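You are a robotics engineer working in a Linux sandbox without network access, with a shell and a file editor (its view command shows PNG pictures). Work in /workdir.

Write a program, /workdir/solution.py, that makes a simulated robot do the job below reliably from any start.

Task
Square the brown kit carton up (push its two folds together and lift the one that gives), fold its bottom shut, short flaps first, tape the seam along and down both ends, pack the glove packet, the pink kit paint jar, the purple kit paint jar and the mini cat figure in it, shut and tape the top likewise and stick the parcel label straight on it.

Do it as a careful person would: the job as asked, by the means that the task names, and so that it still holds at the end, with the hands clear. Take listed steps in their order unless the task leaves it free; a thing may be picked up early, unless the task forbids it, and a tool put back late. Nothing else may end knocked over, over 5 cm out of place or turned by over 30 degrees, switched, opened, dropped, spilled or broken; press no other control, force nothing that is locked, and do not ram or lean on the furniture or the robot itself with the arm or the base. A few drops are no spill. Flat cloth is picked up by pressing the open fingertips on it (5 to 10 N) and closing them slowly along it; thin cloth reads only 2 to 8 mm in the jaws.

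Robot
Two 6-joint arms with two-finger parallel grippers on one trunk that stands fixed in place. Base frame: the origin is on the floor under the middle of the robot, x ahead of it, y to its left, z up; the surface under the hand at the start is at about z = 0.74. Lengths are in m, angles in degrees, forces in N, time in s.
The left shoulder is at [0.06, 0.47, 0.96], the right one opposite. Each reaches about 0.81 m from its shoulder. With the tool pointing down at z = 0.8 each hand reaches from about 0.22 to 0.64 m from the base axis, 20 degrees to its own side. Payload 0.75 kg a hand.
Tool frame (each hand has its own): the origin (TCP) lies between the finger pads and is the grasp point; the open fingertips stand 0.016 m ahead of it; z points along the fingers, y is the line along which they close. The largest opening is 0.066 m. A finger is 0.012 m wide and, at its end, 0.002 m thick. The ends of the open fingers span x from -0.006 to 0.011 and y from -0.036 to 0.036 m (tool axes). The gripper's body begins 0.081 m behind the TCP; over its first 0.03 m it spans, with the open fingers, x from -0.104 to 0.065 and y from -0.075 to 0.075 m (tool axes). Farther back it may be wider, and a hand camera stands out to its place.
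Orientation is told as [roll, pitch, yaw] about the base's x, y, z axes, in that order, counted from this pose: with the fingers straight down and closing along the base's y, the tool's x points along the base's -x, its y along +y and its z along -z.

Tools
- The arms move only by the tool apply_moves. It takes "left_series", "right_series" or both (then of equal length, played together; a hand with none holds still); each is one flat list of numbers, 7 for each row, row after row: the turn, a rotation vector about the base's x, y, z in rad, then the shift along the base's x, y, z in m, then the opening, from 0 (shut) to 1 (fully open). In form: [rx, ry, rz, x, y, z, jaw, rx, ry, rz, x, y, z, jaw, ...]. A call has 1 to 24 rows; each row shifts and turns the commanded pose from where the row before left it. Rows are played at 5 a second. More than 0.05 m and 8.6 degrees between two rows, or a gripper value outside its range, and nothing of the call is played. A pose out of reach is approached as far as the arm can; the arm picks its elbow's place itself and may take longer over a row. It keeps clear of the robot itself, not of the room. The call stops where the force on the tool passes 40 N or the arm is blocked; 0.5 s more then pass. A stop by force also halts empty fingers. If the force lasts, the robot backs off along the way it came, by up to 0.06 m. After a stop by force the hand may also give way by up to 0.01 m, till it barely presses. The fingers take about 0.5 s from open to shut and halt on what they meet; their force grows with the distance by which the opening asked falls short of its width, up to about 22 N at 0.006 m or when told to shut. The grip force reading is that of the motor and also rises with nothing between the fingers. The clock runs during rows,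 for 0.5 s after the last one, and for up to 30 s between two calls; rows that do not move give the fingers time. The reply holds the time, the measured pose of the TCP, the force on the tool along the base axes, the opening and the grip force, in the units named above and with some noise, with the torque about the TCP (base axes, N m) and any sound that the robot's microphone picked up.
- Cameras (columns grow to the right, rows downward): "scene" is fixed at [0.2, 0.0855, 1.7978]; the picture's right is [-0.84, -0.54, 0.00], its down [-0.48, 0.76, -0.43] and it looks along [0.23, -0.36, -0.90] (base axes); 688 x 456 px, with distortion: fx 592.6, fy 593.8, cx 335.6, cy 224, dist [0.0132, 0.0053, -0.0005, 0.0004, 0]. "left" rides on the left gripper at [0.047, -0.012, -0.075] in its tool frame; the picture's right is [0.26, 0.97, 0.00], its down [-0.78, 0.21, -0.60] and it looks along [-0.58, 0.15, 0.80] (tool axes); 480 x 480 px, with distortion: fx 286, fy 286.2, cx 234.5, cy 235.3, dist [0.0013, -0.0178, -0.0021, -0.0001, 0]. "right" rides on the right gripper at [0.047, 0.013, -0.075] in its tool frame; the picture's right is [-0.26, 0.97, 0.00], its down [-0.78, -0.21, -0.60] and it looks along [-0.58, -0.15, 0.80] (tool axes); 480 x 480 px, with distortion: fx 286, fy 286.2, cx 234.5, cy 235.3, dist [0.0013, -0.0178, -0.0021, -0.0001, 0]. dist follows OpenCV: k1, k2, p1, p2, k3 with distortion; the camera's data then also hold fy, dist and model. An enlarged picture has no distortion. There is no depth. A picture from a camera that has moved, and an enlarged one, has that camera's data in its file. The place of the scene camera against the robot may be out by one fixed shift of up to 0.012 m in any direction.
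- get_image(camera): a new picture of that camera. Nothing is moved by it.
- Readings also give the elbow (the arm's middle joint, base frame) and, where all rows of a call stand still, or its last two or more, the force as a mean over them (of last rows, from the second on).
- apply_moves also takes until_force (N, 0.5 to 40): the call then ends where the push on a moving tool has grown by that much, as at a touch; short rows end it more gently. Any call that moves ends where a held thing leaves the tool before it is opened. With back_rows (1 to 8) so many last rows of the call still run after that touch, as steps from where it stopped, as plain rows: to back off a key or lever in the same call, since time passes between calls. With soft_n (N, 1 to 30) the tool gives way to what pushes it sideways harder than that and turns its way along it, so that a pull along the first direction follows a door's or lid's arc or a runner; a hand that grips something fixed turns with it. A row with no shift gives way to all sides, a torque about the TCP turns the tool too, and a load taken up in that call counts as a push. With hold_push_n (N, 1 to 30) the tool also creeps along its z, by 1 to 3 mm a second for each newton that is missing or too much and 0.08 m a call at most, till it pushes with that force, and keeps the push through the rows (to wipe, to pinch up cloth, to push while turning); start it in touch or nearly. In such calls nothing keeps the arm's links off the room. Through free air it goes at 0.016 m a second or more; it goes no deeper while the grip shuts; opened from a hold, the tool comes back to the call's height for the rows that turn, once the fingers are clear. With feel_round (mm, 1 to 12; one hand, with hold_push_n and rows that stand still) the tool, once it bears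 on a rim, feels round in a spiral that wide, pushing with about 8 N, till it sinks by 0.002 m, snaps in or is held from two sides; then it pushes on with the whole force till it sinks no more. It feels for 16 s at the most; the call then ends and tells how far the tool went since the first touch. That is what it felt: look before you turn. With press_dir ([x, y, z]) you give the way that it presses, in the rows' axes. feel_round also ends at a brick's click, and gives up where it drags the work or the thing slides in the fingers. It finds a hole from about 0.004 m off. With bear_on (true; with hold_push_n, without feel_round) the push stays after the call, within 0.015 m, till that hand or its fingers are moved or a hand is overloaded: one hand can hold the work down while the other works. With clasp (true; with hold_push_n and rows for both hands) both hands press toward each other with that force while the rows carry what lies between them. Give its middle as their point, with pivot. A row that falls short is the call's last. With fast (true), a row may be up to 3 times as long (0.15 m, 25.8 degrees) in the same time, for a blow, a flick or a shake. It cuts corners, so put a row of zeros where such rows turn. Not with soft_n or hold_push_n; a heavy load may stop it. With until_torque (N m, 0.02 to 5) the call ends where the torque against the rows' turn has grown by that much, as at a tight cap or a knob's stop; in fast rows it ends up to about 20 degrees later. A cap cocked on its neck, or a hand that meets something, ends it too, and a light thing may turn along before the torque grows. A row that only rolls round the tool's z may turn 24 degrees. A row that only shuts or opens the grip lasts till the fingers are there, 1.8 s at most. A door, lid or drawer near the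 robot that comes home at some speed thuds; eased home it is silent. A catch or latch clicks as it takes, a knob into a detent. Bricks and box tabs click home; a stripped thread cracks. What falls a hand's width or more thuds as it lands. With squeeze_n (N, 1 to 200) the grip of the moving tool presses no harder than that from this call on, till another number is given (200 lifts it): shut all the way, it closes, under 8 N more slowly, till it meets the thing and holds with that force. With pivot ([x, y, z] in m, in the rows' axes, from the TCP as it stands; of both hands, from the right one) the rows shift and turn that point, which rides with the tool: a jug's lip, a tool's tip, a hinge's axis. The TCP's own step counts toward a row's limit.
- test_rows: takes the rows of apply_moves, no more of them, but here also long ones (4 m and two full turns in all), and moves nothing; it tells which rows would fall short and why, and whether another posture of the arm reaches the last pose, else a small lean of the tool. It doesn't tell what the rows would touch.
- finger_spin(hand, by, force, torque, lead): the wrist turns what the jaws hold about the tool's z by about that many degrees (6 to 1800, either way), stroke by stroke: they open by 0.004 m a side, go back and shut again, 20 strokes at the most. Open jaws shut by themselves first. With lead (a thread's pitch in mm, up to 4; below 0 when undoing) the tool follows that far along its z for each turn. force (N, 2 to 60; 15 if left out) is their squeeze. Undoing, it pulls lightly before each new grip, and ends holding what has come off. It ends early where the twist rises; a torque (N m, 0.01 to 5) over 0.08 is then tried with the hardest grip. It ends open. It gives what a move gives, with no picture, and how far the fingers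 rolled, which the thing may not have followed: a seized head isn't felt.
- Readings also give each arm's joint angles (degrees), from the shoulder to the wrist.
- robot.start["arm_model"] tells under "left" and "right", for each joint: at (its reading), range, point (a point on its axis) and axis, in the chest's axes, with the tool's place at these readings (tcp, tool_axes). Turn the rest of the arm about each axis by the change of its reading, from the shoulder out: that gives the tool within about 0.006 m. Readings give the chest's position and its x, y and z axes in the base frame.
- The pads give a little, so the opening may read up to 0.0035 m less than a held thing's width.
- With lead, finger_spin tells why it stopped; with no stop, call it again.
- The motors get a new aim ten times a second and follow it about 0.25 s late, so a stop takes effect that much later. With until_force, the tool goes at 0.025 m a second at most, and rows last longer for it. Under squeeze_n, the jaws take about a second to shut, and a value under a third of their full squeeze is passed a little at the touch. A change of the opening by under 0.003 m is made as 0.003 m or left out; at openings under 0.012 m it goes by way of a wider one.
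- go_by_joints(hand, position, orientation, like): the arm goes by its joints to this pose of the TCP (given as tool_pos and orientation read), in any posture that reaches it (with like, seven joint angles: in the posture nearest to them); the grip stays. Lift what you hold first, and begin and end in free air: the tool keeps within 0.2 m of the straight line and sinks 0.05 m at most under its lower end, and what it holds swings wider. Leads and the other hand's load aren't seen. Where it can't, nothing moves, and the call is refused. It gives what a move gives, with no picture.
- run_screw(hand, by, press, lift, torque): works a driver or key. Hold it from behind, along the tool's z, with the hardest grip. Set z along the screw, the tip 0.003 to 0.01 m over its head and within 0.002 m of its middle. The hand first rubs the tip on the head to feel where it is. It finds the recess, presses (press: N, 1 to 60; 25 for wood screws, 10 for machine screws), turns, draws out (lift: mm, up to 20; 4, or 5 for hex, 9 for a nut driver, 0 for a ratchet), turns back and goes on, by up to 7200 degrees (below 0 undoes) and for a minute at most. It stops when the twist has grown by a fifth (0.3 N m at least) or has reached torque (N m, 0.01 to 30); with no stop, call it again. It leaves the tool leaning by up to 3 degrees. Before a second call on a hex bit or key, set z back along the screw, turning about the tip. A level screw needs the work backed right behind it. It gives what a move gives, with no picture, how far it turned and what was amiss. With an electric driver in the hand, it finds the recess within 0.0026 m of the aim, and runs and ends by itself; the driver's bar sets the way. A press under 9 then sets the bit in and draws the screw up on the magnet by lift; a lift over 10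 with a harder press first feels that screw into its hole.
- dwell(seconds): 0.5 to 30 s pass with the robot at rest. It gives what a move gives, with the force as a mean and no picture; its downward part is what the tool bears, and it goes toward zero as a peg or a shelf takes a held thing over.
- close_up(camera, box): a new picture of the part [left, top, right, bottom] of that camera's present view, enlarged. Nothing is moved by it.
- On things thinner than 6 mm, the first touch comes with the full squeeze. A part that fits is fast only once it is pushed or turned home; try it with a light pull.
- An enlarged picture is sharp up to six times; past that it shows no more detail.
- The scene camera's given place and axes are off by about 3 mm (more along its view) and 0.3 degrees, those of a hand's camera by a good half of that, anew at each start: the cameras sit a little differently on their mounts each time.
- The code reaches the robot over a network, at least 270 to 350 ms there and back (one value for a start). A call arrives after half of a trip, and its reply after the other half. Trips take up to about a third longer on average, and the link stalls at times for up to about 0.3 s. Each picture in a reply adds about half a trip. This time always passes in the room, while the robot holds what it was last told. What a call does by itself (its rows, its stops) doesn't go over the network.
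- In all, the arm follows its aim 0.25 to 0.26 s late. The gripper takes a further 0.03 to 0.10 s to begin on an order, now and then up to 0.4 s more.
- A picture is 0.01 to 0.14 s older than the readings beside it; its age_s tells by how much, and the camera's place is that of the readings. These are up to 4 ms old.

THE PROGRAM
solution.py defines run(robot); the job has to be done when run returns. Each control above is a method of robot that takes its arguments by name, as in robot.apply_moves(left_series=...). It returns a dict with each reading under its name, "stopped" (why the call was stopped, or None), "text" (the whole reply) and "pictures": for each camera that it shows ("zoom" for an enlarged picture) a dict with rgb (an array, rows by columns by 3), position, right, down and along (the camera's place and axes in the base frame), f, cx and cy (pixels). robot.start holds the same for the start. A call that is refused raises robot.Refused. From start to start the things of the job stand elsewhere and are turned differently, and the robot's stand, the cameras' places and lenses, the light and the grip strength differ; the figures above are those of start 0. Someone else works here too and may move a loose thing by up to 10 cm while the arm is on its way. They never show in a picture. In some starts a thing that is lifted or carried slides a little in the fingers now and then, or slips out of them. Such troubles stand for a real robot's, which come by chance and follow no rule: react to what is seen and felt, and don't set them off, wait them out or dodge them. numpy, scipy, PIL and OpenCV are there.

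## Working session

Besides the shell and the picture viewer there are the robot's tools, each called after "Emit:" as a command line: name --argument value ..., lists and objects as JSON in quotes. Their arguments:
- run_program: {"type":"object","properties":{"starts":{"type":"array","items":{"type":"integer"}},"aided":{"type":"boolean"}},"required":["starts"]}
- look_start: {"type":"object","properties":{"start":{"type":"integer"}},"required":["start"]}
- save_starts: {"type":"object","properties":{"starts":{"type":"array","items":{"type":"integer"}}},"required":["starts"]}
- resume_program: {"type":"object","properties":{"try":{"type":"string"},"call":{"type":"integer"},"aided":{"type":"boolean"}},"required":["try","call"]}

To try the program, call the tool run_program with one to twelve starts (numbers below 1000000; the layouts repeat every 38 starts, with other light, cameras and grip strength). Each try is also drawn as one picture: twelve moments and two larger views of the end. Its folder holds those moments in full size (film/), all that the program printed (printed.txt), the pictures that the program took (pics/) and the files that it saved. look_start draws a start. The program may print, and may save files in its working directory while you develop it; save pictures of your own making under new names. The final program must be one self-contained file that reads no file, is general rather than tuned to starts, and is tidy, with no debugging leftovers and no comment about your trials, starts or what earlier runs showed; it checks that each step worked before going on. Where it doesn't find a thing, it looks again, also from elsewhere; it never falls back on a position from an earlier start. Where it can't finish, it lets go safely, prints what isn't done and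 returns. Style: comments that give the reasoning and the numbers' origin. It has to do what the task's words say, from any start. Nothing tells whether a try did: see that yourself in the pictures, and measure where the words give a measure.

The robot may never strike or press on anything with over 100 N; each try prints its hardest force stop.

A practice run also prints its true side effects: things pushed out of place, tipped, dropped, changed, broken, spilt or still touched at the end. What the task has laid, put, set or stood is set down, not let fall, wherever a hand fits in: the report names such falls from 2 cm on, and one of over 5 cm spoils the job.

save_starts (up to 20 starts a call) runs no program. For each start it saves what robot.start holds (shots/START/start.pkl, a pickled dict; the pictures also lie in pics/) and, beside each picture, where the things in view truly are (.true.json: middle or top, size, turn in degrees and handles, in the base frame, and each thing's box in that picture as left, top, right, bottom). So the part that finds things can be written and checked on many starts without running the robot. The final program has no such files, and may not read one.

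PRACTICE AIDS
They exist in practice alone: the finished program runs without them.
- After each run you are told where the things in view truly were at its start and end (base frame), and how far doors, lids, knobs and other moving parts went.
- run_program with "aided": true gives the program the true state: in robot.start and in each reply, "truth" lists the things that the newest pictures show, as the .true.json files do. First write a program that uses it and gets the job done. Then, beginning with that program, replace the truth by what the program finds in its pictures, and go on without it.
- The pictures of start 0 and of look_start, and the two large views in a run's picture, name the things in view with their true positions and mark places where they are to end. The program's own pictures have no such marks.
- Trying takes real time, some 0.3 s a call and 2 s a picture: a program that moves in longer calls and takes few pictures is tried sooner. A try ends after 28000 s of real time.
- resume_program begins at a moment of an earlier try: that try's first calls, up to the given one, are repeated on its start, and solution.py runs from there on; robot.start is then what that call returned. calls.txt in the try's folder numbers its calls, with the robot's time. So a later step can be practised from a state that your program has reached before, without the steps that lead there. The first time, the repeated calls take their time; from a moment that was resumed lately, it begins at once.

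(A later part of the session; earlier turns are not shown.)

```bash
cd /workdir; cat src/k_job.py; cat src/x_dev.py; cat exp/f3.py; cat dev/mk.py; cat dev/ed.py
```

```text
# ---------------------------------------------------------------- the job
# The gun reaches both ends and the seam only with the carton near one place and heading. It is
# turned over where both hands meet its long walls head on, and packed where the left hand
# comes down into it upright.

TAPING = (0.36, -0.115, 125)
CLASP = 0.078  # how far below the shut bottom the hands hold the carton: level with its weight
LABEL_LENGTH, LABEL_SPOT = 0.114, vec(0, -0.032, BOARD)  # beside the seam, as the leaflet shows


class Job(Opener):
    def short_shut(self, *names, spare=0):
        """The long flaps jam on short ones that rest at 86 degrees or less."""
        return min(self.box.flaps[name] for name in names) > 88 + spare

    def begin_bottom(self):
        if isinstance(self.box, Tube):
            self.stand_up(standing(max(0.335, self.front + 0.065), -0.07, UPSIDE_DOWN, 92))
        else:
            self.pinch('right', 'left')
        if self.box.flaps['near'] < 30:
            # Pushed next to the wall that is held, the first flap squares the carton instead of shearing it.
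            self.box.frame = self.box.frame @ pose(-X * sin(self.box.skew) * WIDTH / 2)
            self.box.skew = 0
            self.fold('left', 'near', [0, 15, 30, 45, 60, 75, 90, 100], 0.063, (15, 5), -0.055 * Y)
        self.fold_short('left', 'near', 162, -0.03 * Y)
        self.let_go('right')

    def shut_bottom(self):
        def far():
            self.pinch('left', 'right', leans=(-24, -12, -34))
            self.fold_short('right', 'far', 157)
            self.let_go('left')

        # The first flap comes back up by 10 degrees when the second one is pressed in.
        self.insist(self.begin_bottom, lambda: isinstance(self.box, Box) and self.short_shut('near', spare=8), 'a short bottom flap does not stay shut')
        self.insist(far, lambda: self.short_shut('far'), 'a short bottom flap does not stay shut')

    def station(self, z):
        """The place for taping, as near the middle as the things on the table let the carton turn."""
        x, ring = max(TAPING[0], self.front + 0.09), 0.142 * RING
        places = [standing(x - nearer, TAPING[1] - aside, z, TAPING[2]) for aside in (0, 0.015, 0.03, 0.05) for nearer in (0, 0.015)]
        return max(places, key=lambda K: min(gap(ring + (*K[:2, 3], TABLE + 0.03), self.things()), 0.01))

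    def tape_end(self, station):
        def step():
            self.place_box(station, within=0.04)
            self.take_gun()
            if not (self.seam_taped() and laid):
                self.tape()
                laid.append(True)
            self.return_gun()

        laid = []
        self.insist(step, lambda: self.seam_taped() and laid and self.gun_home is None, 'the tape does not hold', 4)

    def seal(self):
        """The gun only works up the end that is far from the left arm. So the carton is turned
        round after one strip, and a second one laps over the first."""
        station = self.station(self.box.frame[2, 3])
        self.insist(lambda: (self.place_box(station), self.fold_long()), lambda: min(self.box.flaps[name] for name in LONG) > 37,
                    'the long flaps do not fold', **dict.fromkeys(LONG, range(-70, 80, 4)))
        self.tape_end(station)
        self.box.frame = self.box.frame @ pose(R=rot(Z, 180))
        self.tape_end(station)

    def clasp(self, side, frame, pitch, off):
        """The open tool with its fingertips on a long wall; frame lies between the two hands."""
        out = SIDES[side][0]
        return frame @ fingers(out * (WIDTH / 2 + BOARD + off), -out * cos(pitch) - Z * sin(pitch), X if side == 'left' else -X)

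    def flip_stations(self, frame):
        """The frames between the hands as the carton goes over, each with the fingers' pitch. They
        always point down by 12 degrees at the table, to keep the hands off it, and never by more."""
        start = frame @ pose(-CLASP * Z)
        (x, y), yaw = frame[:2, 3], heading(frame[:3, 0])
        middle = standing(x + 0.02, y, 0.92, yaw)
        end = standing(x + 0.01, y, UPRIGHT - HEIGHT + CLASP + 0.008, yaw) @ pose(R=rot(Y, 180))
        rolls = [(middle @ pose(R=rot(Y, roll)), 12 * cos(roll)) for roll in range(0, 181, 15)]
        return [(start, 12), (shifted(start, 0.02 * Z), 12)] + rolls + [(end, -12)]

    def approach(self, side, frame):
        return [self.clasp(side, frame @ pose((rise - CLASP) * Z), 12, 0.02) for rise in (0.07, 0)]

    def flip_room(self, frame):
        stations = self.flip_stations(frame)
        paths = {side: self.approach(side, frame) + [self.clasp(side, *station, 0) for station in stations[3::3]]
                 + [self.clasp(side, *stations[-1], 0.03)] for side in HANDS}
        return min(self.rate(side, [path], self.things(), 0.06)[0] for side, path in paths.items())

    def swivel(self):
        def step():
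            places = [standing(x, y, UPSIDE_DOWN, yaw) for yaw in (178, 190) for x in (0.38, 0.36, 0.34) for y in (-0.12, -0.14)]
            self.slide_box(max(places, key=lambda K: min(self.flip_room(K), 0.015)))

        self.insist(step, lambda: abs(wrap(heading(self.box.frame[:3, 0]) - 184)) < 16 and self.flip_room(self.box.frame) > 0.004,
                    'there is no room to turn the carton over', 5)

    def flip(self):
        stations = self.flip_stations(self.box.frame)
        for side in HANDS:
            self.travel(side, self.approach(side, self.box.frame)[0], self.around(), 0.06)
        self.move({side: self.approach(side, self.box.frame)[1] for side in HANDS})
        self.settle(*HANDS)
        self.move({side: self.clasp(side, *stations[0], -0.009) for side in HANDS}, speed=0.04)
        self.move({side: [self.clasp(side, *station, -0.009) for station in stations[1:]] for side in HANDS}, speed=0.08, turn=25)
        self.lower(HANDS, 2.5, 0.02)
        self.move({side: self.clasp(side, shifted(stations[-1][0], -0.006 * Z), -12, 0.03) for side in HANDS}, speed=0.04)
        self.box = Box(standing(*stations[-1][0][:2, 3], UPRIGHT, heading(self.box.frame[:3, 0])))
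        self.find_box()

    def fill(self):
        self.insist(self.splay, lambda: max(self.box.flaps[name] for name in LONG) < -35, 'the long flaps do not hang outward',
                    **dict.fromkeys(LONG, range(-72, 5, 4)))
        taping = self.station(UPRIGHT)
        self.place_box(taping, standing(max(0.315, self.front + 0.055), -0.035, UPRIGHT, 90))
        self.pack()
        self.place_box(taping)

    def shut_top(self):
        def step():
            self.pinch('left', 'left')
            for name in ('far', 'near'):
                if not self.short_shut(name):
                    self.fold_short('right', name, 152)
            self.let_go('left')

        self.insist(step, lambda: self.short_shut('far', 'near'), 'a short top flap does not stay shut')

    def on_label(self, frame, tilt, sign, aside, hanging):
        """The left tool on the free end of a label that runs along the frame's y. A hanging label
        follows the pads, so the fingers are then turned aside within their plane."""
        T = frame @ fingers(0 * X, Y * cos(tilt) - Z * sin(tilt), sign * Z)
        return turned(T, sign * T[:3, 1] if hanging else Z, aside, frame[:3, 3])

    def take_label(self):
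        """Peels the label off by the end that juts out, and holds it over the carton."""
        def path(*way):
            T = self.on_label(self.places[FEEDER] @ pose((0, 0.016 - LABEL_LENGTH / 2, 0)), *way, False)
            return [shifted(T, -0.045 * T[:3, 2]), T]

        for _ in range(4):
            groups = [product((20, 30), (1, -1), [aside]) for aside in (0, -20, 20, -40, 40, -60)]
            way = self.prefer('left', path, groups, self.around([FEEDER]), 0.025)
            self.travel('left', path(*way)[0], self.around(), 0.025)
            if self.check_place(None, FEEDER) is None:
                continue
            self.move({'left': path(*way)[0]})
            self.settle('left')
            self.descend('left', path(*way)[1], 0.04)
            self.grip('left', 0, rest=3, squeeze_n=200)
            self.shift('left', 0.06 * (Z - self.places[FEEDER][:3, 1]), speed=0.04)
            self.shift('left', 0.08 * Z)
            self.label_hold = way[1:]
            self.travel('left', self.laying(32, 20, up=0.04), self.around())
            feeder = self.places[FEEDER][:3, 3]
            if self.match(FEEDER, [self.look_down(feeder, 0.13)], feeder, 0.02)[0] < SURE[FEEDER]:
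                return
        raise Trouble('the label does not come off its feeder')

    def laying(self, angle, tilt, radius=0.096, up=0.0, back=0.0):
        """The left tool with the label rising at that angle from where its far end belongs."""
        tip = LABEL_SPOT + vec(radius * cos(angle) + back - LABEL_LENGTH / 2, 0, radius * sin(angle) + 0.003 + up)
        return self.on_label(self.box.frame @ standing(*tip, 90), tilt, *self.label_hold, True)

    def stick_label(self):
        """The label hangs by 35 degrees, so its far end touches first and it is laid down about that.
        The right hand holds it while the left one draws its finger from the glue, and presses it on."""
        def dab(lean, aside, turn, x, rise):
            return self.box.frame @ fingers(LABEL_SPOT + vec(x, 0, rise), -(Z + Y * tan(lean) - X * tan(aside)), rot(Z, turn) @ X)

        self.settle('left')
        self.move({'left': [self.laying(*step) for step in ((32, 20, 0.094), (20, 22, 0.095), (10, 24), (1, 26))]}, speed=0.035)
        way = self.best('right', lambda *way: [dab(*way, -0.02, 0.04), dab(*way, -0.02, 0.015)],
                        product((10, 25, 35), (0, 15, 30), range(0, 360, 45)), self.around(LONG))
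        self.travel('right', dab(*way, -0.02, 0.03), self.around(), 0)
        self.settle('right')
        self.move({'right': dab(*way, -0.02, -0.008)}, speed=0.04)
        self.grip('left', 0.012, rest=2)
        self.move({'left': [self.laying(1, 26, up=0.007, back=back) for back in (0.012, 0.03)]}, speed=0.02)
        self.move({'left': self.laying(1, 26, up=0.03, back=0.09)})
        presses = [(x, rise) for x in (0.015, 0.045, -0.045) for rise in (0.015, -0.008, 0.015)]
        self.move({'right': [dab(*way, *spot) for spot in [(-0.02, 0.015)] + presses + [(-0.045, 0.05)]]}, speed=0.04)
        self.find_box()
import pickle,warnings,base64,itertools,zlib,sys,traceback
TOPCLASS=[c for c in list(globals().values()) if isinstance(c,type) and issubclass(c,Body)][-1]
warnings.simplefilter('ignore')
V=vec; P=itertools.product
def r3(v,n=3): return np.round(np.asarray(v,float),n).tolist() if n else np.round(v).astype(int).tolist()
def mm(v): return r3(np.asarray(v)*1e3,0)
def log(*a):
    with open('log.txt','a') as f: print(*a,file=f)
def freeze(o):
    n=type(o).__name__
    if n=='View': return ('@',n,dict(K=o.K,given=o.given,T=o.T,free=np.ones(o.free.shape,np.uint8),side=None))
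    if n in ('Arm','Tube','Box'): return ('@',n,freeze(o.__dict__))
    return {k:freeze(v) for k,v in o.items()} if isinstance(o,dict) else o
def thaw(o):
    if isinstance(o,tuple) and len(o)==3 and isinstance(o[0],str) and o[0]=='@':
        n=object.__new__(globals()[o[1]]); n.__dict__.update(thaw(o[2])); return n
    return {k:thaw(v) for k,v in o.items()} if isinstance(o,dict) else o
def true_tube(T):
    """T: name -> truth entry. The flat frame (6 dof) and the angle."""
    g=lambda k:T.get('brown kit carton '+k); W=[g(w+' wall')['now'] if w!='back' else 180-g('back wall')['now'] for w in ('left','right','back') if g(w+' wall')]
    if not W: return None
    a=np.mean(W); u=V(cos(a),0,sin(a)); n=V(-sin(a),0,cos(a)); M={'front':V(0.11,0,BOARD),'back':V(0.11,0,BOARD)+0.15*u,'left':V(0,0,BOARD)+0.075*u,'right':V(0.22,0,BOARD)+0.075*u}
    O={'back':Z,'left':n,'right':-n}; A=[];B=[]
    for w,p in M.items():
        h=0.051 if w in ('front','back') else 0.047
        for end,s in (('top',1),('bottom',-1)):
            t=g(f'{w} {end} flap')
            if t: A.append(p+s*h*Y); B.append(t['pivot'])
        t=g(w+' wall')
        if t: A.append(p+O[w]*BOARD/2); B.append(t['centre'])
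    if 'brown kit carton' in T: A.append(M['front']-Z*BOARD/2); B.append(T['brown kit carton']['centre'])
    if len(A)<4: return None
    A,B=np.array(A),np.array(B); R=Rotation.align_vectors(B-B.mean(0),A-A.mean(0))[0].as_matrix()
    return Tube(pose(B.mean(0)-R@A.mean(0),R),a)
def true_box(T,like,gauge):
    t=true_tube(T)
    if t is None: return None
    t.frame=gauge@t.frame
    if isinstance(like,Tube): return t
    b=t.as_box(); end='bottom'
    if b.frame[2,2]<0: b.frame=b.frame@pose((0,0,-HEIGHT),rot(Y,180)); b.skew=-b.skew; end='top'
    if b.frame[:3,0]@like.frame[:3,0]<0: b.frame=b.frame@pose(R=rot(Z,180))
    b.flaps=dict(like.flaps); b.seen=[]
    for w in ('front','back','left','right'):
        f=T.get(f'brown kit carton {w} {end} flap')
        if f: k=min(SIDES,key=lambda k:norm(b.hinge(k,0)[:3,3]-at(gauge,f['pivot']))); b.flaps[k]=f['now']; b.seen.append(k)
    return b
def show(b):
    if b is None: return 'none'
    K=b.frame; s=f"{mm(K[:3,3])} h{heading(K[:3,0]):.1f}"+(f" tilt{np.degrees(np.arccos(min(K[2,2],1))):.0f}" if K[2,2]<0.9995 else '')
    return s+(f" a{b.angle:.1f}" if isinstance(b,Tube) else f" sk{b.skew:.1f} "+' '.join(f"{k[0]}{v:.0f}{'' if k in getattr(b,'seen',SIDES) else '?'}" for k,v in b.flaps.items()))
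class Bot(TOPCLASS):
    cheat=False; verbose=False
    def __init__(s,robot,states=()):
        st=[x for x in states if abs(x['t']-robot.start['t'])<0.02] or ([min(states,key=lambda x:np.abs(x['arms']['left'][2]['q']-np.delete(robot.start['left_joint angles'],2)).sum())] if states and robot.start['t']>0 else [])
        if st:
            s.__dict__.update(thaw(st[0])); s.robot=robot; s.left,s.right=s.arms['left'],s.arms['right']; log('resumed',s.n); s.__dict__.setdefault('homes',{h:s.choose_home(h) for h in HANDS})
        else:
            s.n=0; s.t=0; s.truth={}; s.now={}; s.gauge=np.eye(4); s.done=[]; s.tag=''; TOPCLASS.__init__(s,robot); s.note(robot.start)
    def ck(s,name):
        pickle.dump(freeze({k:v for k,v in s.__dict__.items() if k not in ('robot','left','right','last','verbose','cheat','overview')}),open(f'ck_{name}.pkl','wb')); open('cks.txt','a').write(f'{name} {s.n} {s.t:.0f}\n')
    def note(s,r):
        if r.get('truth') and r.get('pictures'):
            s.now={}
            for t in r['truth']: s.now[t['name']+('2' if t['name'] in s.now else '')]=t
            s.truth.update(s.now)
        elif r.get('truth'):
            s.now={}
            for t in r['truth']: s.now[t['name']+('2' if t['name'] in s.now else '')]=t
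    def call(s,name,**k):
        r=TOPCLASS.call(s,name,**k); s.n+=1; s.t=r.get('t',s.t); s.note(r); s.last=r
        extra=[l for l in r['text'].split('\n') if l and not l.startswith(('left_','right_','chest','t:','taken')) and 'joints allow' not in l and 'of its own' not in l and 'so far' not in l and ('heard' not in l or 'thud' in l) and l!=r['stopped']]
        if extra or r['stopped']: log(s.n,'!!',re.sub(r'stopped in|: the force on the tool passed its limit|\(the readings.*stop\)|; the commanded pose.*|hand|, approached as far as the arm can','',f"{r['stopped'] or ''} {extra or ''}"),s.where())
        for c,p in (r.get('pictures') or {}).items():
            p=dict(p,rgb=cv2.imencode('.png',np.asarray(p['rgb'],np.uint8))[1])
            pickle.dump(dict(pic=p,cam=k.get('camera'),state=freeze({k:v for k,v in s.__dict__.items() if k in ('arms','box','places','gauge','front','left_edge','overhead_fix','mounts','mount_fix','homes')}),truth=r.get('truth'),tag=s.where()),open(f'shot_{s.n:04d}.pkl','wb'))
        return r
    def where(s):
        return '>'.join(dict.fromkeys(f.name for f in traceback.extract_stack() if hasattr(TOPCLASS,f.name) and f.name not in ('call','play','move','swing','look','look_down','find_box','best')))
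    def tb(s): return true_box(s.now,s.box,s.gauge)
    def say(s,tag='',hands=HANDS):
        log(s.n,tag,*[f"{h[0].upper()}{mm(s.arms[h].lag)}w{s.arms[h].width*1e3:.1f}" for h in hands],show(s.tb()))
    def rate(s,*a,**k): s.found=TOPCLASS.rate(s,*a,**k); return s.found
    def best(s,side,make,*a,**k):
        o=TOPCLASS.best(s,side,make,*a,**k); s.rate(side,[make(*o)],*a[1:4])
        if s.verbose==1 or s.found[0]<0.004: log(s.n,'best',s.where(),side,[r3(x,2) if np.ndim(x)<2 else '.' for x in o],mm(s.found[0]))
        return o
    def trace(s,*a,**k):
        s.tr=True; r=TOPCLASS.trace(s,*a,**k); s.tr=False; return r
    def move(s,*a,**k):
        r=TOPCLASS.move(s,*a,**k)
        print(s.n,s.where(),*[f"{h[0].upper()}{mm(s.arms[h].lag)}w{s.arms[h].width*1e3:.1f}" for h in HANDS],show(s.tb()) if s.box else '',file=open('moves.txt','a'))
        return r
    def survey(s):
        TOPCLASS.survey(s); s.call('get_image',camera='scene'); t=true_tube(s.now)
        if t: s.gauge=s.box.frame@inv(standing(*t.frame[:2,3],TABLE,heading(t.frame[:3,0])))
        log('flat',show(s.box),'gauge',mm(at(s.gauge,(0.4,-0.1,TABLE))-V(0.4,-0.1,TABLE)),f'{heading(s.gauge[:3,0]):.1f} edges {s.front:.3f} {s.left_edge:.3f}',*[f'{n[:4]}{s.off(n)}' for n in s.places if n!=LEAFLET])
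    def true_place(s,name,like=None):
        like=s.places[name] if like is None else like
        key={PACKET:'glove packet',CAT:'mini cat figure',FEEDER:'parcel label',GUN:'red tape gun'}.get(name,'jar')
        L=[s.gauge@pose(t['centre'],rot(Z,t['yaw']))@pose((0.0365,0.009,0) if name==GUN else (0,0,0)) for k,t in s.now.items() if key in k and 'centre' in t]
        return min(L,key=lambda K:norm((K-like)[:3,3])) if L else None
    def off(s,name):
        K=s.true_place(name)
        return '?' if K is None else mm((s.places[name]-K)[:2,3])+([] if 'jar' in name else [round(wrap(heading(s.places[name][:3,0])-heading(K[:3,0]),180))])
    def check_place(s,side,name):
        r=TOPCLASS.check_place(s,side,name); (r is None or s.verbose==1 or name in (GUN,FEEDER) and max(np.abs(s.off(name)) if s.off(name)!='?' else [0])>3) and log(s.n,'check',name[:4],None if r is None else 'ok',s.off(name)); return r
    def find_again(s,name):
        TOPCLASS.find_again(s,name); log(s.n,'AGAIN',name,mm(s.places[name][:3,3]),s.off(name))
    def carry(s,side,name,plan,*a):
        r=TOPCLASS.carry(s,side,name,plan,*a); (not r or s.verbose==1) and log(s.n,'carry',side,name[:4],r,mm(plan[2][:3,3]),'lean',round(np.degrees(np.arccos(min(1,-plan[0][2,2]))))); return r
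    def report(s,t): log(s.n,'RETRY',t,traceback.format_exc().count('') and '>'.join(f.name for f in traceback.extract_tb(sys.exc_info()[2])[1:]))
    def find_box(s,**k):
        K=s.box.frame; est=dict(getattr(s.box,'flaps',{}))
        try: TOPCLASS.find_box(s,**k)
        finally:
            t=s.tb(); b=s.box; e=''
            if t:
                m=FLAT_MIDDLE if isinstance(b,Tube) else 0*X; d=(at(b.frame,m)-at(t.frame,m))[:2]; h=wrap(heading(b.frame[:3,0])-heading(t.frame[:3,0]))
                if norm(d)>0.003 or abs(h)>1.2: e+=f' ERR{mm(d)},{h:.1f}'
                e+=''.join(f' {n[0]}~{b.flaps[n]:.0f}' for n in est if abs(b.flaps[n]-t.flaps[n])>5)+(f' a~{b.angle:.0f}' if not est and abs(b.angle-t.angle)>5 else '')
                d=(t.frame-K)[:2,3]; h=wrap(heading(t.frame[:3,0])-heading(K[:3,0]))
                if norm(d)>0.008 or abs(h)>3: e+=f' moved{mm(d)},{h:.0f}'
            log(s.n,s.where().replace('>insist','').split('>')[-1][:9],re.sub(r', (7[34].|91.|84.)\]',']',show(t)+e).replace(', ',','))
    def unbend(s,st,fl,*a):
        t=s.tb(); TOPCLASS.unbend(s,st,fl,*a)
        if s.verbose==1: log(s.n,'unbend',*[f'{n} est {abs(s.box.flaps[n])*1.445+17:.0f} true {t.flaps[n] if t else 0:.0f}' for n in fl.values()])
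    def pin_ledge(s,w,h): r=TOPCLASS.pin_ledge(s,w,h); log(s.n,'pin',*w,f'h{h*1e3:.1f} miss {r*1e3:.1f} e{s.err*1e3:.0f}',mm(s.left.lag)); return r
    def feel_table(s,*a): s.err=TOPCLASS.feel_table(s,*a); return s.err
    def true_gun(s):
        t=s.now.get('red tape gun'); N=s.right.tcp@inv(GUN_HOLD)
        if not t: return None
        c,h=at(s.gauge,t['centre']),at(s.gauge,t['handles'][0])
        f=lambda p:np.r_[(N[:3,:3]@spin(p)@V(-.0936,-.0176,0)-(h-c))*1e3,np.degrees(np.arccos((N[:3,:3]@spin(p))[2,2]))-t['tilt'],p*0.01]
        p=least_squares(f,np.ones(3)*.1).x; R=N[:3,:3]@spin(p); s.inhand=p
        return pose(c+R@V(.0365,.009,0),R)
    def gunsay(s,tag='',face=None,file='log.txt'):
        log=lambda *a:print(*a,file=open(file,'a'))
        G=s.true_gun(); b=s.tb()
        if G is None or b is None: return log(s.n,tag,'?')
        N=s.right.tcp@inv(GUN_HOLD); p=at(inv(b.frame),at(G,ROLLER))
        if face: p=V((p-face[0])@face[1],p[1],(p-face[0])@face[2])
        log(s.n,tag,mm(p),'in hand',r3(s.inhand,0),mm(at(inv(N),at(G,ROLLER))-ROLLER),'box',mm(at(inv(s.box.frame),b.frame[:3,3])))
    def sight_gun(s):
        r=TOPCLASS.sight_gun(s); G=s.true_gun(); log(s.n,f'sight {r:.2f} droop {-np.degrees(turn_between(GUN_HOLD,s.hold))[1]:.1f}','' if G is None else f'true {s.inhand[1]:.1f}'); return r
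    def roll(s,face,along,slope,off):
        r=TOPCLASS.roll(s,face,along,slope,off); k='F' if face is END else 'S'
        if isinstance(s.verbose,str) and k in s.verbose: s.gunsay(f'{k} {along*1e3:.0f} {off*1e3:.0f} {r or ""}',face)
        s.gunsay(f'{k} {along*1e3:.0f} {off*1e3:.0f} {r or ""}',face,'rolls.txt')
        s.tag+=(' '+k if off>0.01 and s.tag[-1:]!=k else '')+''.join(f" {'' if x=='rip' else x}{along*1e3:.0f}" for x in r)
        if r and off<0.01 and 'red tape gun' in s.now and s.tb(): G=s.true_gun(); s.lat=getattr(s,'lat',[])+[(at(inv(s.tb().frame),at(G,ROLLER))[1]*1e3,s.inhand[2])]
        return r
    def seam_taped(s): r=TOPCLASS.seam_taped(s); t=s.tb(); t and r!=(t.flaps['left']>80) and log(s.n,'TAPE CHECK WRONG',r); return r
    def travel(s,side,T,boxes,width=None):
        q=s.arms[side].joints_for(T,0.005); c=1 if q is None else s.room(side,boxes,width).clearance(q)
        c<0.003 and log(s.n,'tight travel',s.where(),side,mm(c)); return TOPCLASS.travel(s,side,T,boxes,width)
    def tape(s):
        s.tag=''; s.lat=[]
        try: return TOPCLASS.tape(s)
        finally: log(s.n,'tape',re.sub(r'(?<=\d) (?=-?\d)',',',s.tag),*(['| lat,rot',r3(np.min(s.lat,0),0),r3(np.max(s.lat,0),0)] if s.lat else []))
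    def pack(s): TOPCLASS.pack(s); s.go_home(*HANDS); s.look_down(s.box.frame[:3,3],0.15); s.inbox()
    def stick_label(s):
        TOPCLASS.stick_label(s); t=s.now.get('parcel label'); K=s.tb().frame; log(s.n,'LABEL',t and (mm(at(inv(K)@s.gauge,t['centre'])),round(wrap(t['yaw']+heading(s.gauge[:3,0])-heading(K[:3,0])+90,180)-90*0),t['tilt']))
    def seal_bottom(s): s.seal()
    def seal_top(s): s.seal()
    def inbox(s):
        log(s.n,'in box',[(k[:5],mm(at(inv(s.box.frame)@s.gauge,V(*t['centre']))),round(wrap(t['yaw']-heading(s.box.frame[:3,0]),180)),t['tilt']) for k,t in s.now.items() if ('jar' in k or 'cat' in k or 'glove' in k) and 'centre' in t])
    def steps(s,*names):
        for n in names:
            if n in s.done: continue
            try: getattr(s,n)()
            except Exception as e: log('TROUBLE' if isinstance(e,Trouble) else 'ERROR',n,repr(e),'>'.join(f'{f.name}' for f in traceback.extract_tb(e.__traceback__)[1:]),'' if isinstance(e,Trouble) else traceback.extract_tb(e.__traceback__)[-1].line); s.call('get_image',camera='scene'); return False
            s.done.append(n); s.ck(n)
        return True
ALL='survey clear_table square_up shut_bottom seal_bottom swivel flip fill shut_top seal_top take_label stick_label'.split()
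def run(robot):
    b=Bot(robot,STATES); b.steps(*ALL)
"""mk.py exp/file.py [run_dir ckname]...: builds solution.py from src/[a-w]*.py + the dev helpers + an experiment"""
import sys,pickle,base64,glob,zlib
src=''.join(open(f).read() for f in sorted(glob.glob('src/[a-x]_*.py'))); S=[]
for run,ck in zip(sys.argv[2::2],sys.argv[3::2]):
    for d in sorted(glob.glob(f'runs/{run}')+glob.glob(f'runs/{run}_*')):
        for f in glob.glob(f'{d}/ck_{ck}.pkl'):
            S.append(pickle.load(open(f,'rb'))); print('resume',d,'call',S[-1]['n'])
src+=f'STATES=pickle.loads(zlib.decompress(base64.b64decode({base64.b64encode(zlib.compress(pickle.dumps(S)))!r})))\n'
open('solution.py','w').write(src+open(sys.argv[1]).read())
def sub(f,a,b,n=1):
    s=open(f).read(); assert a in s,(f,a); open(f,'w').write(s.replace(a,b) if n==0 else s.replace(a,b,n))
def cut(f,a,b,new):
    s=open(f).read(); i=s.index(a); j=s.index(b,i) if b else len(s); open(f,'w').write(s[:i]+new+s[j:])
A,B,C,D,E,F,G,H,I,J,K,X_='src/a_geom.py src/b_motion.py src/c_vision.py src/d_carton.py src/e_eyes.py src/f_sight.py src/g_fold.py src/h_pack.py src/i_tape.py src/j_open.py src/k_job.py src/x_dev.py'.split()
```

```bash
cd /workdir; cat src/a_geom.py src/b_motion.py
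```

```text
import re
from copy import copy
from itertools import chain, product

import cv2
import numpy as np
from scipy import ndimage
from scipy.optimize import least_squares
from scipy.spatial import cKDTree
from scipy.spatial.transform import Rotation

# ---------------------------------------------------------------- geometry
# Poses are 4 x 4 matrices in the base frame; lengths are in m and angles in degrees.

X, Y, Z = np.eye(3)
TABLE = 0.74
HANDS, OTHER = ('left', 'right'), {'left': 'right', 'right': 'left'}
DOWN = np.diag([-1.0, 1.0, -1.0])  # the tool's axes at orientation [0, 0, 0]


class Trouble(Exception):
    """A step can't go on as planned."""


def vec(*a):
    return np.array(a, float)


def norm(v):
    return float(np.linalg.norm(v))


def unit(v):
    return np.asarray(v, float) / norm(v)


def cos(a):
    return np.cos(np.radians(a))


def sin(a):
    return np.sin(np.radians(a))


def tan(a):
    return np.tan(np.radians(a))


def wrap(a, period=360):
    return (a + period / 2) % period - period / 2


def heading(v):
    return float(np.degrees(np.arctan2(v[1], v[0])))


def rot(axis, angle):
    x, y, z = unit(axis)
    k = np.array([[0, -z, y], [z, 0, -x], [-y, x, 0]])
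    return np.eye(3) + sin(angle) * k + (1 - cos(angle)) * k @ k


def spin(v):
    """The rotation of a rotation vector given in degrees."""
    return rot(v, norm(v)) if norm(v) > 1e-12 else np.eye(3)


def pose(p=(0, 0, 0), R=np.eye(3)):
    T = np.eye(4)
    T[:3, :3], T[:3, 3] = R, p
    return T


def inv(T):
    return pose(-T[:3, :3].T @ T[:3, 3], T[:3, :3].T)


def at(T, p):
    return np.asarray(p, float) @ T[:3, :3].T + T[:3, 3]


def shifted(T, d):
    return pose(T[:3, 3] + d, T[:3, :3])


def turned(T, axis, angle, about=None):
    about = T[:3, 3] if about is None else np.asarray(about, float)
    R = rot(axis, angle)
    return pose(about + R @ (T[:3, 3] - about), R @ T[:3, :3])


def tool(p, z, y):
    """The tool at p with its fingers along z, closing as nearly along y as that allows."""
    z = unit(z)
    y = unit(y - z * (z @ y))
    return pose(p, np.column_stack([np.cross(y, z), y, z]))


def fingers(tip, z, y):
    """The same for the point between the fingertips, which is 16 mm ahead of the TCP."""
    T = tool(tip, z, y)
    return shifted(T, -T[:3, :3] @ vec(0.003, 0, 0.016))


def turn_between(A, B):
    """The rotation vector, in rad about the base's axes, that takes pose A to pose B."""
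    return Rotation.from_matrix(B[:3, :3] @ A[:3, :3].T).as_rotvec()


def between(A, B, share):
    R = spin(share * np.degrees(turn_between(A, B))) @ A[:3, :3]
    return pose(A[:3, 3] + share * (B[:3, 3] - A[:3, 3]), R)


# ---------------------------------------------------------------- the arms
# Link lengths and joint ranges are those of robot.start["arm_model"]. Its third joint is
# fixed, which leaves six; the left arm is the mirror image of the right one.

SHOULDER = {'left': vec(0.06, 0.47, 0.96), 'right': vec(0.06, -0.47, 0.96)}
MIRROR = {'left': vec(-1, 1, 1, -1, 1, -1), 'right': np.ones(6)}
UPPER_ARM, FOREARM, HAND = np.hypot(0.3, 0.06), 0.3, 0.2
CRANK = np.degrees(np.arctan2(0.06, 0.3))
LOWEST = vec(-175, -104, 2, -175, -105, -175)
HIGHEST = vec(175, 70, 178, 175, 126, 175)


def links(side, q):
    """The tool's pose, the elbow, the wrist and the six joint axes at the joint angles q."""
    q = q * MIRROR[side]
    waist = rot(Z, q[0])
    elbow = SHOULDER[side] + waist @ rot(Y, q[1] + CRANK)[:, 2] * UPPER_ARM
    fore = waist @ rot(Y, q[1] + q[2])
    wrist = elbow + fore[:, 2] * FOREARM
    rolled = fore @ rot(Z, q[3])
    R = rolled @ rot(Y, q[4]) @ rot(Z, q[5])
    axes = np.array([Z, waist[:, 1], waist[:, 1], fore[:, 2], rolled[:, 1], R[:, 2]])
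    return pose(wrist + R[:, 2] * HAND, R), elbow, wrist, axes * MIRROR[side][:, None]


def fk(side, q):
    return links(side, q)[0]


def ik(side, T, give=1e-6):
    """The joint angles for the tool pose T, or None if the arm would miss it by more than give.
    The wrist is always bent the same way, since rows can't take it through its straight pose."""
    w = T[:3, 3] - HAND * T[:3, 2] - SHOULDER[side]
    out = np.hypot(w[0], w[1])
    c = np.clip((w @ w - UPPER_ARM ** 2 - FOREARM ** 2) / (2 * UPPER_ARM * FOREARM), -1, 0.97)
    lean = heading([w[2], out]) - heading([UPPER_ARM + FOREARM * c, FOREARM * np.sqrt(1 - c * c)])
    lean = min(lean, HIGHEST[1] + CRANK - 1e-6)
    fore = vec(w[2] - UPPER_ARM * cos(lean), out - UPPER_ARM * sin(lean))
    pitch = heading(fore) % 360
    M = (rot(Z, heading(w)) @ rot(Y, pitch)).T @ T[:3, :3]
    wrist = heading(M[:, 2]), np.degrees(np.arccos(np.clip(M[2, 2], -1, 1))), heading([-M[2, 0], M[2, 1]])
    q = vec(heading(w), lean - CRANK, pitch - lean + CRANK, *wrist) * MIRROR[side]
    return q if abs(norm(fore) - FOREARM) < give and (q >= LOWEST).all() and (q <= HIGHEST).all() else None


# ---------------------------------------------------------------- room to move
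# The hand is taken as points on a few solids, measured in the scene camera's pictures and
# checked against the gripper's given size. Everything else is taken as boxes.


def solid(near, far, step=0.009):
    """Points on the skin between two rectangles (z, x from, x to, y from, y to) across the tool."""
    points = []
    count = int(abs(near[0] - far[0]) / step) + 2
    for k, (z, x0, x1, y0, y1) in enumerate(np.linspace(near, far, count)):
        xs, ys = (np.linspace(a, b, int(abs(b - a) / step) + 2) for a, b in ((x0, x1), (y0, y1)))
        points += [(x, y, z) for x in xs for y in ys if k in (0, count - 1) or x in (x0, x1) or y in (y0, y1)]
    return np.array(points)


FINGER = np.vstack([solid((0.016, -0.0015, 0.008, 0, 0.002), (-0.04, -0.023, 0.022, 0, 0.022)),
                    solid((-0.048, -0.023, 0.022, 0, 0.023), (-0.081, -0.022, 0.014, 0, 0.028), 0.014)])
PALM = np.vstack([solid((-0.081, -0.028, 0.01, -0.075, 0.075), (-0.106, -0.028, 0.01, -0.075, 0.075), 0.012),
                  solid((-0.083, -0.035, 0.02, -0.03, 0.03), (-0.2, -0.025, 0.025, -0.03, 0.03), 0.018),
                  solid((-0.097, -0.104, -0.075, -0.022, 0.022), (-0.135, -0.095, -0.03, -0.022, 0.022), 0.014)])
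LENS = solid((-0.072, 0.043, 0.06, 0.005, 0.024), (-0.092, 0.04, 0.065, 0.005, 0.024), 0.01)
LINK_RADIUS = 0.045


def hand_points(side, width):
    """The gripper in the tool's frame, with the fingers that far apart."""
    finger = FINGER + Y * width / 2
    return np.vstack([finger, finger * vec(1, -1, 1), PALM, LENS * vec(1, 1 if side == 'right' else -1, 1)])


def link_points(side, q):
    """Points along the middle of the upper arm and the forearm."""
    _, elbow, wrist, _ = links(side, q)
    return np.vstack([np.linspace(SHOULDER[side], elbow, 7), np.linspace(elbow, wrist, 10)])


def gap(points, boxes):
    """The least distance from the points to boxes given as (pose, size); below 0 inside one."""
    least = 0.1
    middle = points.mean(0)
    spread = np.sqrt(((points - middle) ** 2).sum(1).max())
    for T, size in boxes:
        half = np.asarray(size) / 2
        if (np.abs((middle - T[:3, 3]) @ T[:3, :3]) - half).max() - spread < least:
            d = np.abs((points - T[:3, 3]) @ T[:3, :3]) - half
            d = d[d.max(1) < max(least, 0)]
            if len(d):
                least = min(least, (np.linalg.norm(np.maximum(d, 0), axis=1) + np.minimum(d.max(1), 0)).min())
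    return least


def slack(side, q):
    """How far an arm is from stretching, from its joints' ends and from a straight wrist, where
    it would have to whirl. One degree counts as 2 mm."""
    stretch = norm(links(side, q)[2] - SHOULDER[side])
    return min(0.595 - stretch, 0.002 * min(np.minimum(q - LOWEST, HIGHEST - q).min(), q[4] - 8))


# The table, at its largest, and the arms' platform.
FURNITURE = [(pose((0.65, 0, TABLE - 0.1)), (1.0, 3.0, 0.2)), (pose((-0.04, 0, 0.635)), (0.446, 1.3, 0.4))]


class Room:
    """What one arm has to keep clear of: the furniture, some boxes and the other arm."""

    def __init__(self, arm, other, boxes, width, beside=None):
        self.arm, self.boxes = arm, FURNITURE + list(boxes)
        self.points = np.vstack([hand_points(arm.side, width), arm.load])
        track = [other.aim] if beside is None else [other.joints_for(T) for T in beside]
        points = np.vstack([hand_points(other.side, other.width), other.load])
        self.hand = cKDTree(np.vstack([at(other.true_pose(q), points) for q in track]))
        self.limb = cKDTree(np.vstack([link_points(other.side, q + other.zero) for q in track]))

    def clearance(self, q):
        points = at(self.arm.true_pose(q), self.points)
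        limb = link_points(self.arm.side, q + self.arm.zero)
        near = lambda tree, some: tree.query(some, distance_upper_bound=0.15)[0].min()
        # Both arms may be out of place, so they keep 8 mm more from each other than from things.
        arms = min(near(self.hand, points[::4]), near(self.limb, limb) - 2 * LINK_RADIUS,
                   min(near(self.limb, points[::4]), near(self.hand, limb)) - LINK_RADIUS) - 0.008
        return min(arms, gap(points, self.boxes), gap(limb[4:], self.boxes) - LINK_RADIUS)

    def route(self, start, goal):
        """Joint angles to pass on the way, found by growing a random tree from either end."""
        ends = [(q, self.clearance(q)) for q in (start, goal)]

        def free(a, b):
            count = int(np.abs(b - a).max() / 2.5) + 2
            for k in sorted(range(1, count + 1), key=lambda k: -(k & -k)):
                q = a + (b - a) * k / count
                # 25 mm in the open, less where the way begins or ends close to something.
                need = min([0.025] + [had - 0.003 + 0.001 * np.abs(q - end).max() for end, had in ends])
                if self.clearance(q) < need:
                    return False
            return True

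        if free(start, goal):
            return [goal]
        random = np.random.default_rng(0)
        trees = [[start]], [[goal]]
        for n in range(400):
            scatter = min(6 + n / 4, 35)
            via = start + (goal - start) * random.uniform(-0.1, 1.1)
            via = via + scatter * (random.normal(size=6) * vec(0.6, 0.6, 0.6, 1, 1, 1) - vec(0, 0.6, 0, 0, 0, 0))
            via = np.clip(via, np.maximum(LOWEST, vec(-175, -80, 20, -175, 12, -175)), HIGHEST - 5)
            if self.clearance(via) < 0.025:
                continue
            joined = []
            for tree in trees:
                nearest = sorted(tree[1:], key=lambda way: np.abs(way[-1] - via).sum())[:2]
                joined.append(next((way for way in tree[:1] + nearest if free(way[-1], via)), None))
            if all(way is not None for way in joined):
                return joined[0][1:] + [via] + joined[1][::-1]
            for tree, way in zip(trees, joined):
                if way is not None:
                    tree.append(way + [via])
        raise Trouble(f'the {self.arm.side} hand finds no free way')


# ---------------------------------------------------------------- moving
# A soft joint rests short of its command by its friction and sags under the arm's weight.
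# Both are added to the command beforehand. The figures, in degrees, are fits of commanded
# against read joint angles; the sag's are per metre of lever of the elbow, wrist and TCP.

FRICTION = vec(0.2, 1.03, 0.48, 0.32, 0.26, 0.27)
SAG = np.array([[0, 0, 0], [1.66, 0.88, 1.53], [0, 1.55, -0.48], [0, 0, 3.25], [0, 0, 0.9], [0, 0, 0]])
OPENING = 0.066
HOME = {'left': tool((0.28, 0.27, 1.03), -Z, rot(Z, -30) @ Y), 'right': tool((0.28, -0.42, 1.03), -Z, Y)}


class Arm:
    def __init__(self, side, reading):
        self.side = side
        self.zero = np.zeros(6)  # true minus read joint angles
        self.base = np.eye(4)  # takes the shoulder from its nominal place to its true one
        self.bias = np.zeros(6)  # tracking error that friction and sag don't explain
        self.way = np.zeros(6)  # the way each joint last moved, -1 to 1
        self.jaw = 1.0
        self.load = np.zeros((0, 3))  # points on what the hand holds, in the tool's frame
        self.lost = False  # whether the robot's own aim is known only roughly
        self.read(reading)
        self.restart()

    def read(self, reading):
        get = lambda name: np.array(reading[self.side + '_' + name], float)
        R = Rotation.from_euler('xyz', get('orientation'), degrees=True).as_matrix() @ DOWN
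        self.read_pose = pose(get('tool_pos'), R)
        self.q = np.delete(get('joint angles'), 2)
        self.force = get('wrist_force')
        self.width = float(get('grip_width'))

    def restart(self):
        """Takes the robot's own aim to lie where the tool is."""
        self.sent, self.aim = self.read_pose, self.q

    def true_pose(self, q):
        return self.base @ fk(self.side, q + self.zero)

    @property
    def tcp(self):
        return self.true_pose(self.q)

    @property
    def goal(self):
        return self.true_pose(self.aim)

    @property
    def lag(self):
        """How far the tool is held off its goal."""
        return self.tcp[:3, 3] - self.goal[:3, 3]

    @property
    def stiffness(self):
        """In N/m, for a push from below; the shoulder gives most, at about 150 N m/rad."""
        return 150 / norm((self.goal[:3, 3] - SHOULDER[self.side])[:2]) ** 2

    def joints_for(self, T, give=1e-6):
        q = ik(self.side, inv(self.base) @ T, give)
        return None if q is None else q - self.zero

    def sag(self, q):
        T, elbow, wrist, axes = links(self.side, q)
        pivots = np.array([SHOULDER[self.side]] * 2 + [elbow] + [wrist] * 3)
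        levers = [-np.cross(axes, p - pivots)[:, 2] for p in (elbow, wrist, T[:3, 3])]
        return (SAG * np.transpose(levers)).sum(1)

    def command(self, q):
        """The pose to ask for so that the joints go on from their last aim to q."""
        self.way = np.clip(self.way + (q - self.aim) / 0.15, -1, 1)
        self.aim = q
        return fk(self.side, q + FRICTION * self.way - self.sag(q) - self.bias)


class Body:
    regaining = False

    def __init__(self, robot):
        self.robot = robot
        self.heard = []
        self.arms = {side: Arm(side, robot.start) for side in HANDS}
        self.left, self.right = self.arms['left'], self.arms['right']

    def call(self, name, **arguments):
        reply = getattr(self.robot, name)(**arguments)
        self.heard += re.findall('rip|snap|thud', ' '.join(re.findall('heard:.*', reply['text'])))
        if 'left_tool_pos' in reply:
            for arm in self.arms.values():
                arm.read(reply)
        return reply

    def play(self, tracks, jaws=None, rest=0, **options):
        """Plays lists of joint angles, one row each, and tells whether they ran to their end."""
        for side, jaw in (jaws or {}).items():
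            self.arms[side].jaw = float(np.clip(jaw / OPENING, 0, 1))
        arms = [self.arms[side] for side in HANDS if side in tracks or side in (jaws or {})]
        count = max([len(track) for track in tracks.values()] + [1])
        rows = []
        for i in range(count):
            poses = [arm.command(tracks[arm.side][i]) if arm.side in tracks else arm.sent for arm in arms]
            steps = [np.r_[turn_between(arm.sent, T), T[:3, 3] - arm.sent[:3, 3]] for arm, T in zip(arms, poses)]
            parts = int(max(max(norm(s[:3]) / 0.148, norm(s[3:]) / 0.049) for s in steps)) + 1
            rows += [[s / parts for s in steps]] * parts
            for arm, T in zip(arms, poses):
                arm.sent = T
        rows += [[np.zeros(6)] * len(arms)] * rest
        for first in range(0, len(rows), 24):
            series = {arm.side + '_series': [float(a) for row in rows[first:first + 24] for a in (*row[k], arm.jaw)]
                      for k, arm in enumerate(arms)}
            reply = self.call('apply_moves', **series, **options)
            if reply['stopped'] or 'out of reach' in reply['text']:
                self.regain(arms, reply['stopped'] or '')
                return False
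        return True

    def regain(self, moved, why):
        """A call that ends early puts the aims of both arms where the tools are, and a free tool
        then sags below that. The arm that was at rest gets its old aim back."""
        aims = {arm.side: [arm.aim] for arm in self.arms.values() if arm not in moved}
        for arm in self.arms.values():
            arm.restart()
            arm.lost = True
            if arm.side + ' hand' not in why or 'held thing' in why:
                arm.sent = arm.command(arm.q)
        if aims and not self.regaining:
            self.regaining = True
            self.play(aims)
            self.regaining = False

    def move(self, paths, speed=0.15, turn=35, **options):
        """Moves the tools in step along straight lines through the poses of their paths."""
        paths = {side: [path] if isinstance(path, np.ndarray) else path for side, path in paths.items()}
        last = {side: self.arms[side].goal for side in paths}
        tracks = {side: [self.arms[side].aim] for side in paths}
        for poses in zip(*paths.values()):
            ends = dict(zip(paths, poses))
            seconds = max(max(norm(T[:3, 3] - last[side][:3, 3]) / speed,
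                              np.degrees(norm(turn_between(last[side], T))) / turn) for side, T in ends.items())
            count = max(1, int(np.ceil(5 * seconds - 0.01)))
            for side, T in ends.items():
                for i in range(count):
                    q = self.arms[side].joints_for(between(last[side], T, (i + 1) / count), 0.01)
                    if q is None or np.abs(q - tracks[side][-1]).max() > 60:
                        raise Trouble(f'the {side} hand cannot reach {np.round(T[:3, 3], 2)}')
                    tracks[side].append(q)
            last = ends
        return self.play({side: track[1:] for side, track in tracks.items()}, **options)

    def swing(self, side, stations, **options):
        """Moves by straight lines in joint space."""
        track = [self.arms[side].aim]
        self.arms[side].bias = np.zeros(6)  # it holds for one posture only
        for q in stations:
            way = [fk(side, p) for p in np.linspace(track[-1], q, 9)]
            length = max(norm(B[:3, 3] - A[:3, 3]) / 0.042 for A, B in zip(way, way[1:]))
            turn = max(norm(turn_between(A, B)) / 0.135 for A, B in zip(way, way[1:]))
            count = int(max(8 * length, 8 * turn, np.abs(q - track[-1]).max() / 10)) + 1
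            track += list(np.linspace(track[-1], q, count + 1)[1:])
        return self.play({side: track[1:]}, **options)

    def room(self, side, boxes, width=None, beside=None):
        arm = self.arms[side]
        return Room(arm, self.arms[OTHER[side]], boxes, arm.width if width is None else width, beside)

    def travel(self, side, T, boxes, width=None):
        """Takes a hand through free air to T, round these boxes, and sets its opening on the way."""
        arm = self.arms[side]
        goal = arm.joints_for(T, 0.005)
        if goal is None:
            raise Trouble(f'the {side} hand cannot reach {np.round(T[:3, 3], 2)}')
        if width is not None and width < arm.width - 0.01:
            self.grip(side, width)
        stations = self.room(side, boxes, width).route(arm.aim, goal)
        return self.swing(side, stations, jaws=None if width is None else {side: width})

    def rate(self, side, paths, boxes, width=0.0, beside=None, enough=0.03):
        """The room and reach left by the best of these paths, each a list of poses, and its index.
        The arm must also be able to aim 35 mm below the last pose, as it does to press."""
        arm, room = self.arms[side], self.room(side, boxes, width, beside)
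        ranked = []
        for index, path in enumerate(paths):
            track = [arm.joints_for(T) for T in path + [shifted(path[-1], -0.035 * Z)]]
            if all(q is not None for q in track) and np.abs(np.diff(track, axis=0)).max() < 90:
                del track[-1]
                reach = min(slack(side, q + arm.zero) for q in track)
                # Among paths with equal room, those that are easily reached come first.
                bonus = 0.1 * min(reach, 0.06) - 2e-5 * np.abs(track[0] - arm.aim).sum()
                ranked.append((min(reach, enough), bonus, index, track))
        best, choice = -1, (-1, None)
        for score, bonus, index, track in sorted(ranked, key=lambda r: -r[0] - r[1]):
            for q in track[::-1]:
                if score + bonus > best:
                    score = min(score, room.clearance(q))
            if score + bonus > best:
                best, choice = score + bonus, (score, index)
        return choice

    def best(self, side, make, options, boxes, width=0.0, beside=None, steps=()):
        """The option for which make gives the path with the most room. Where that is under 15 mm,
        the option's numbers are then varied by these steps for as long as it helps."""
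        room, way = -1, None
        for _ in range(8):
            options = list(options)
            more, index = self.rate(side, [make(*option) for option in options], boxes, width, beside)
            if more < room + 0.0003:
                break
            room, way = more, options[index]
            options = [np.add(way, change) for change in product(*[{-step, 0, step} for step in steps]) if steps and room < 0.015]
        if room < 0:
            raise Trouble(f'the {side} hand has no room')
        return way

    def prefer(self, side, make, groups, *setting):
        """The best option from the first of these groups that leaves 8 mm, or else the most room."""
        groups = [list(group) for group in groups]
        group = max(groups, key=lambda group: self.rate(side, [make(*option) for option in group], *setting, enough=0.008)[0])
        return self.best(side, make, group, *setting)

    def jump(self, side, q):
        """Goes by the robot's own planner, if that agrees; it also makes the aim known exactly."""
        arm = self.arms[side]
        before = arm.aim
        T = arm.command(q)
        angles = Rotation.from_matrix(T[:3, :3] @ DOWN).as_euler('xyz', degrees=True)
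        try:
            self.call('go_by_joints', hand=side, position=T[:3, 3].tolist(), orientation=angles.tolist(),
                      like=np.insert(q, 2, 0).tolist())
        except self.robot.Refused:
            arm.aim = before
            return False
        arm.sent, arm.lost = T, False
        return True

    def settle(self, *sides, within=0.002, tries=3):
        """Takes out what is left of the tracking error. The tools have to be free of contact."""
        for _ in range(tries):
            arms = [self.arms[side] for side in sides]
            arms = [arm for arm in arms if norm(arm.lag) > within or norm(turn_between(arm.tcp, arm.goal)) > 0.02]
            if not arms:
                return
            for arm in arms:
                error = arm.q - arm.aim
                off = np.abs(error) > 0.12
                arm.bias = np.clip(arm.bias + off * error * np.where(error * arm.way < 0, 1, 0.7), -4, 4)
                arm.way = np.where(off, -np.sign(error), arm.way)
            self.play({arm.side: [arm.aim] for arm in arms})

    def trace(self, paths, most=None, speed=0.05):
        """Follows paths under a light load: each step adds what the tool fell short by in the
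        one before, up to about 10 N, so that the force stays small where something is in the way."""
        extra = {side: np.zeros(3) for side in paths}
        for poses in zip(*paths.values()):
            if not self.move({side: shifted(T, extra[side]) for side, T in zip(paths, poses)}, speed=speed):
                return False
            for side, T in zip(paths, poses):
                extra[side] = extra[side] + 0.8 * (T[:3, 3] - self.arms[side].tcp[:3, 3])
                extra[side] *= min(1, (most or np.clip(10 / self.arms[side].stiffness, 0.012, 0.025)) / max(norm(extra[side]), 1e-9))
        return True

    def grip(self, side, width, **options):
        return self.play({}, jaws={side: width}, **options)

    def shift(self, side, by, **options):
        return self.move({side: shifted(self.arms[side].goal, by)}, **options)

    def back_off(self, *sides, by=0.04):
        """Goes up and back, which needs less reach than straight up."""
        goals = {side: self.arms[side].goal for side in sides}
        self.move({side: shifted(T, by * unit(Z - T[:3, 2])) for side, T in goals.items()}, speed=0.1)

    def lower(self, sides, force=3.5, most=0.045):
        """Goes down in small steps until each hand bears with about that force. Gives the least
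        height that was reached; after a stop the robot may have backed off from there."""
        arms = [self.arms[side] for side in sides]
        wanted = {arm: arm.lag[2] + max(force / arm.stiffness, 0.002) for arm in arms}
        floor, least = {arm: arm.goal[2, 3] - most for arm in arms}, arms[0].tcp[2, 3]
        while arms:
            steps = {arm: np.clip(wanted[arm] - arm.lag[2] + 0.0005, 0.002, 0.012) for arm in arms}
            free = self.move({arm.side: shifted(arm.goal, -steps[arm] * Z) for arm in arms}, speed=0.04)
            least = min(least, arms[0].tcp[2, 3])
            arms = [arm for arm in arms if free and arm.lag[2] < wanted[arm] and arm.goal[2, 3] > floor[arm]]
        return least
```

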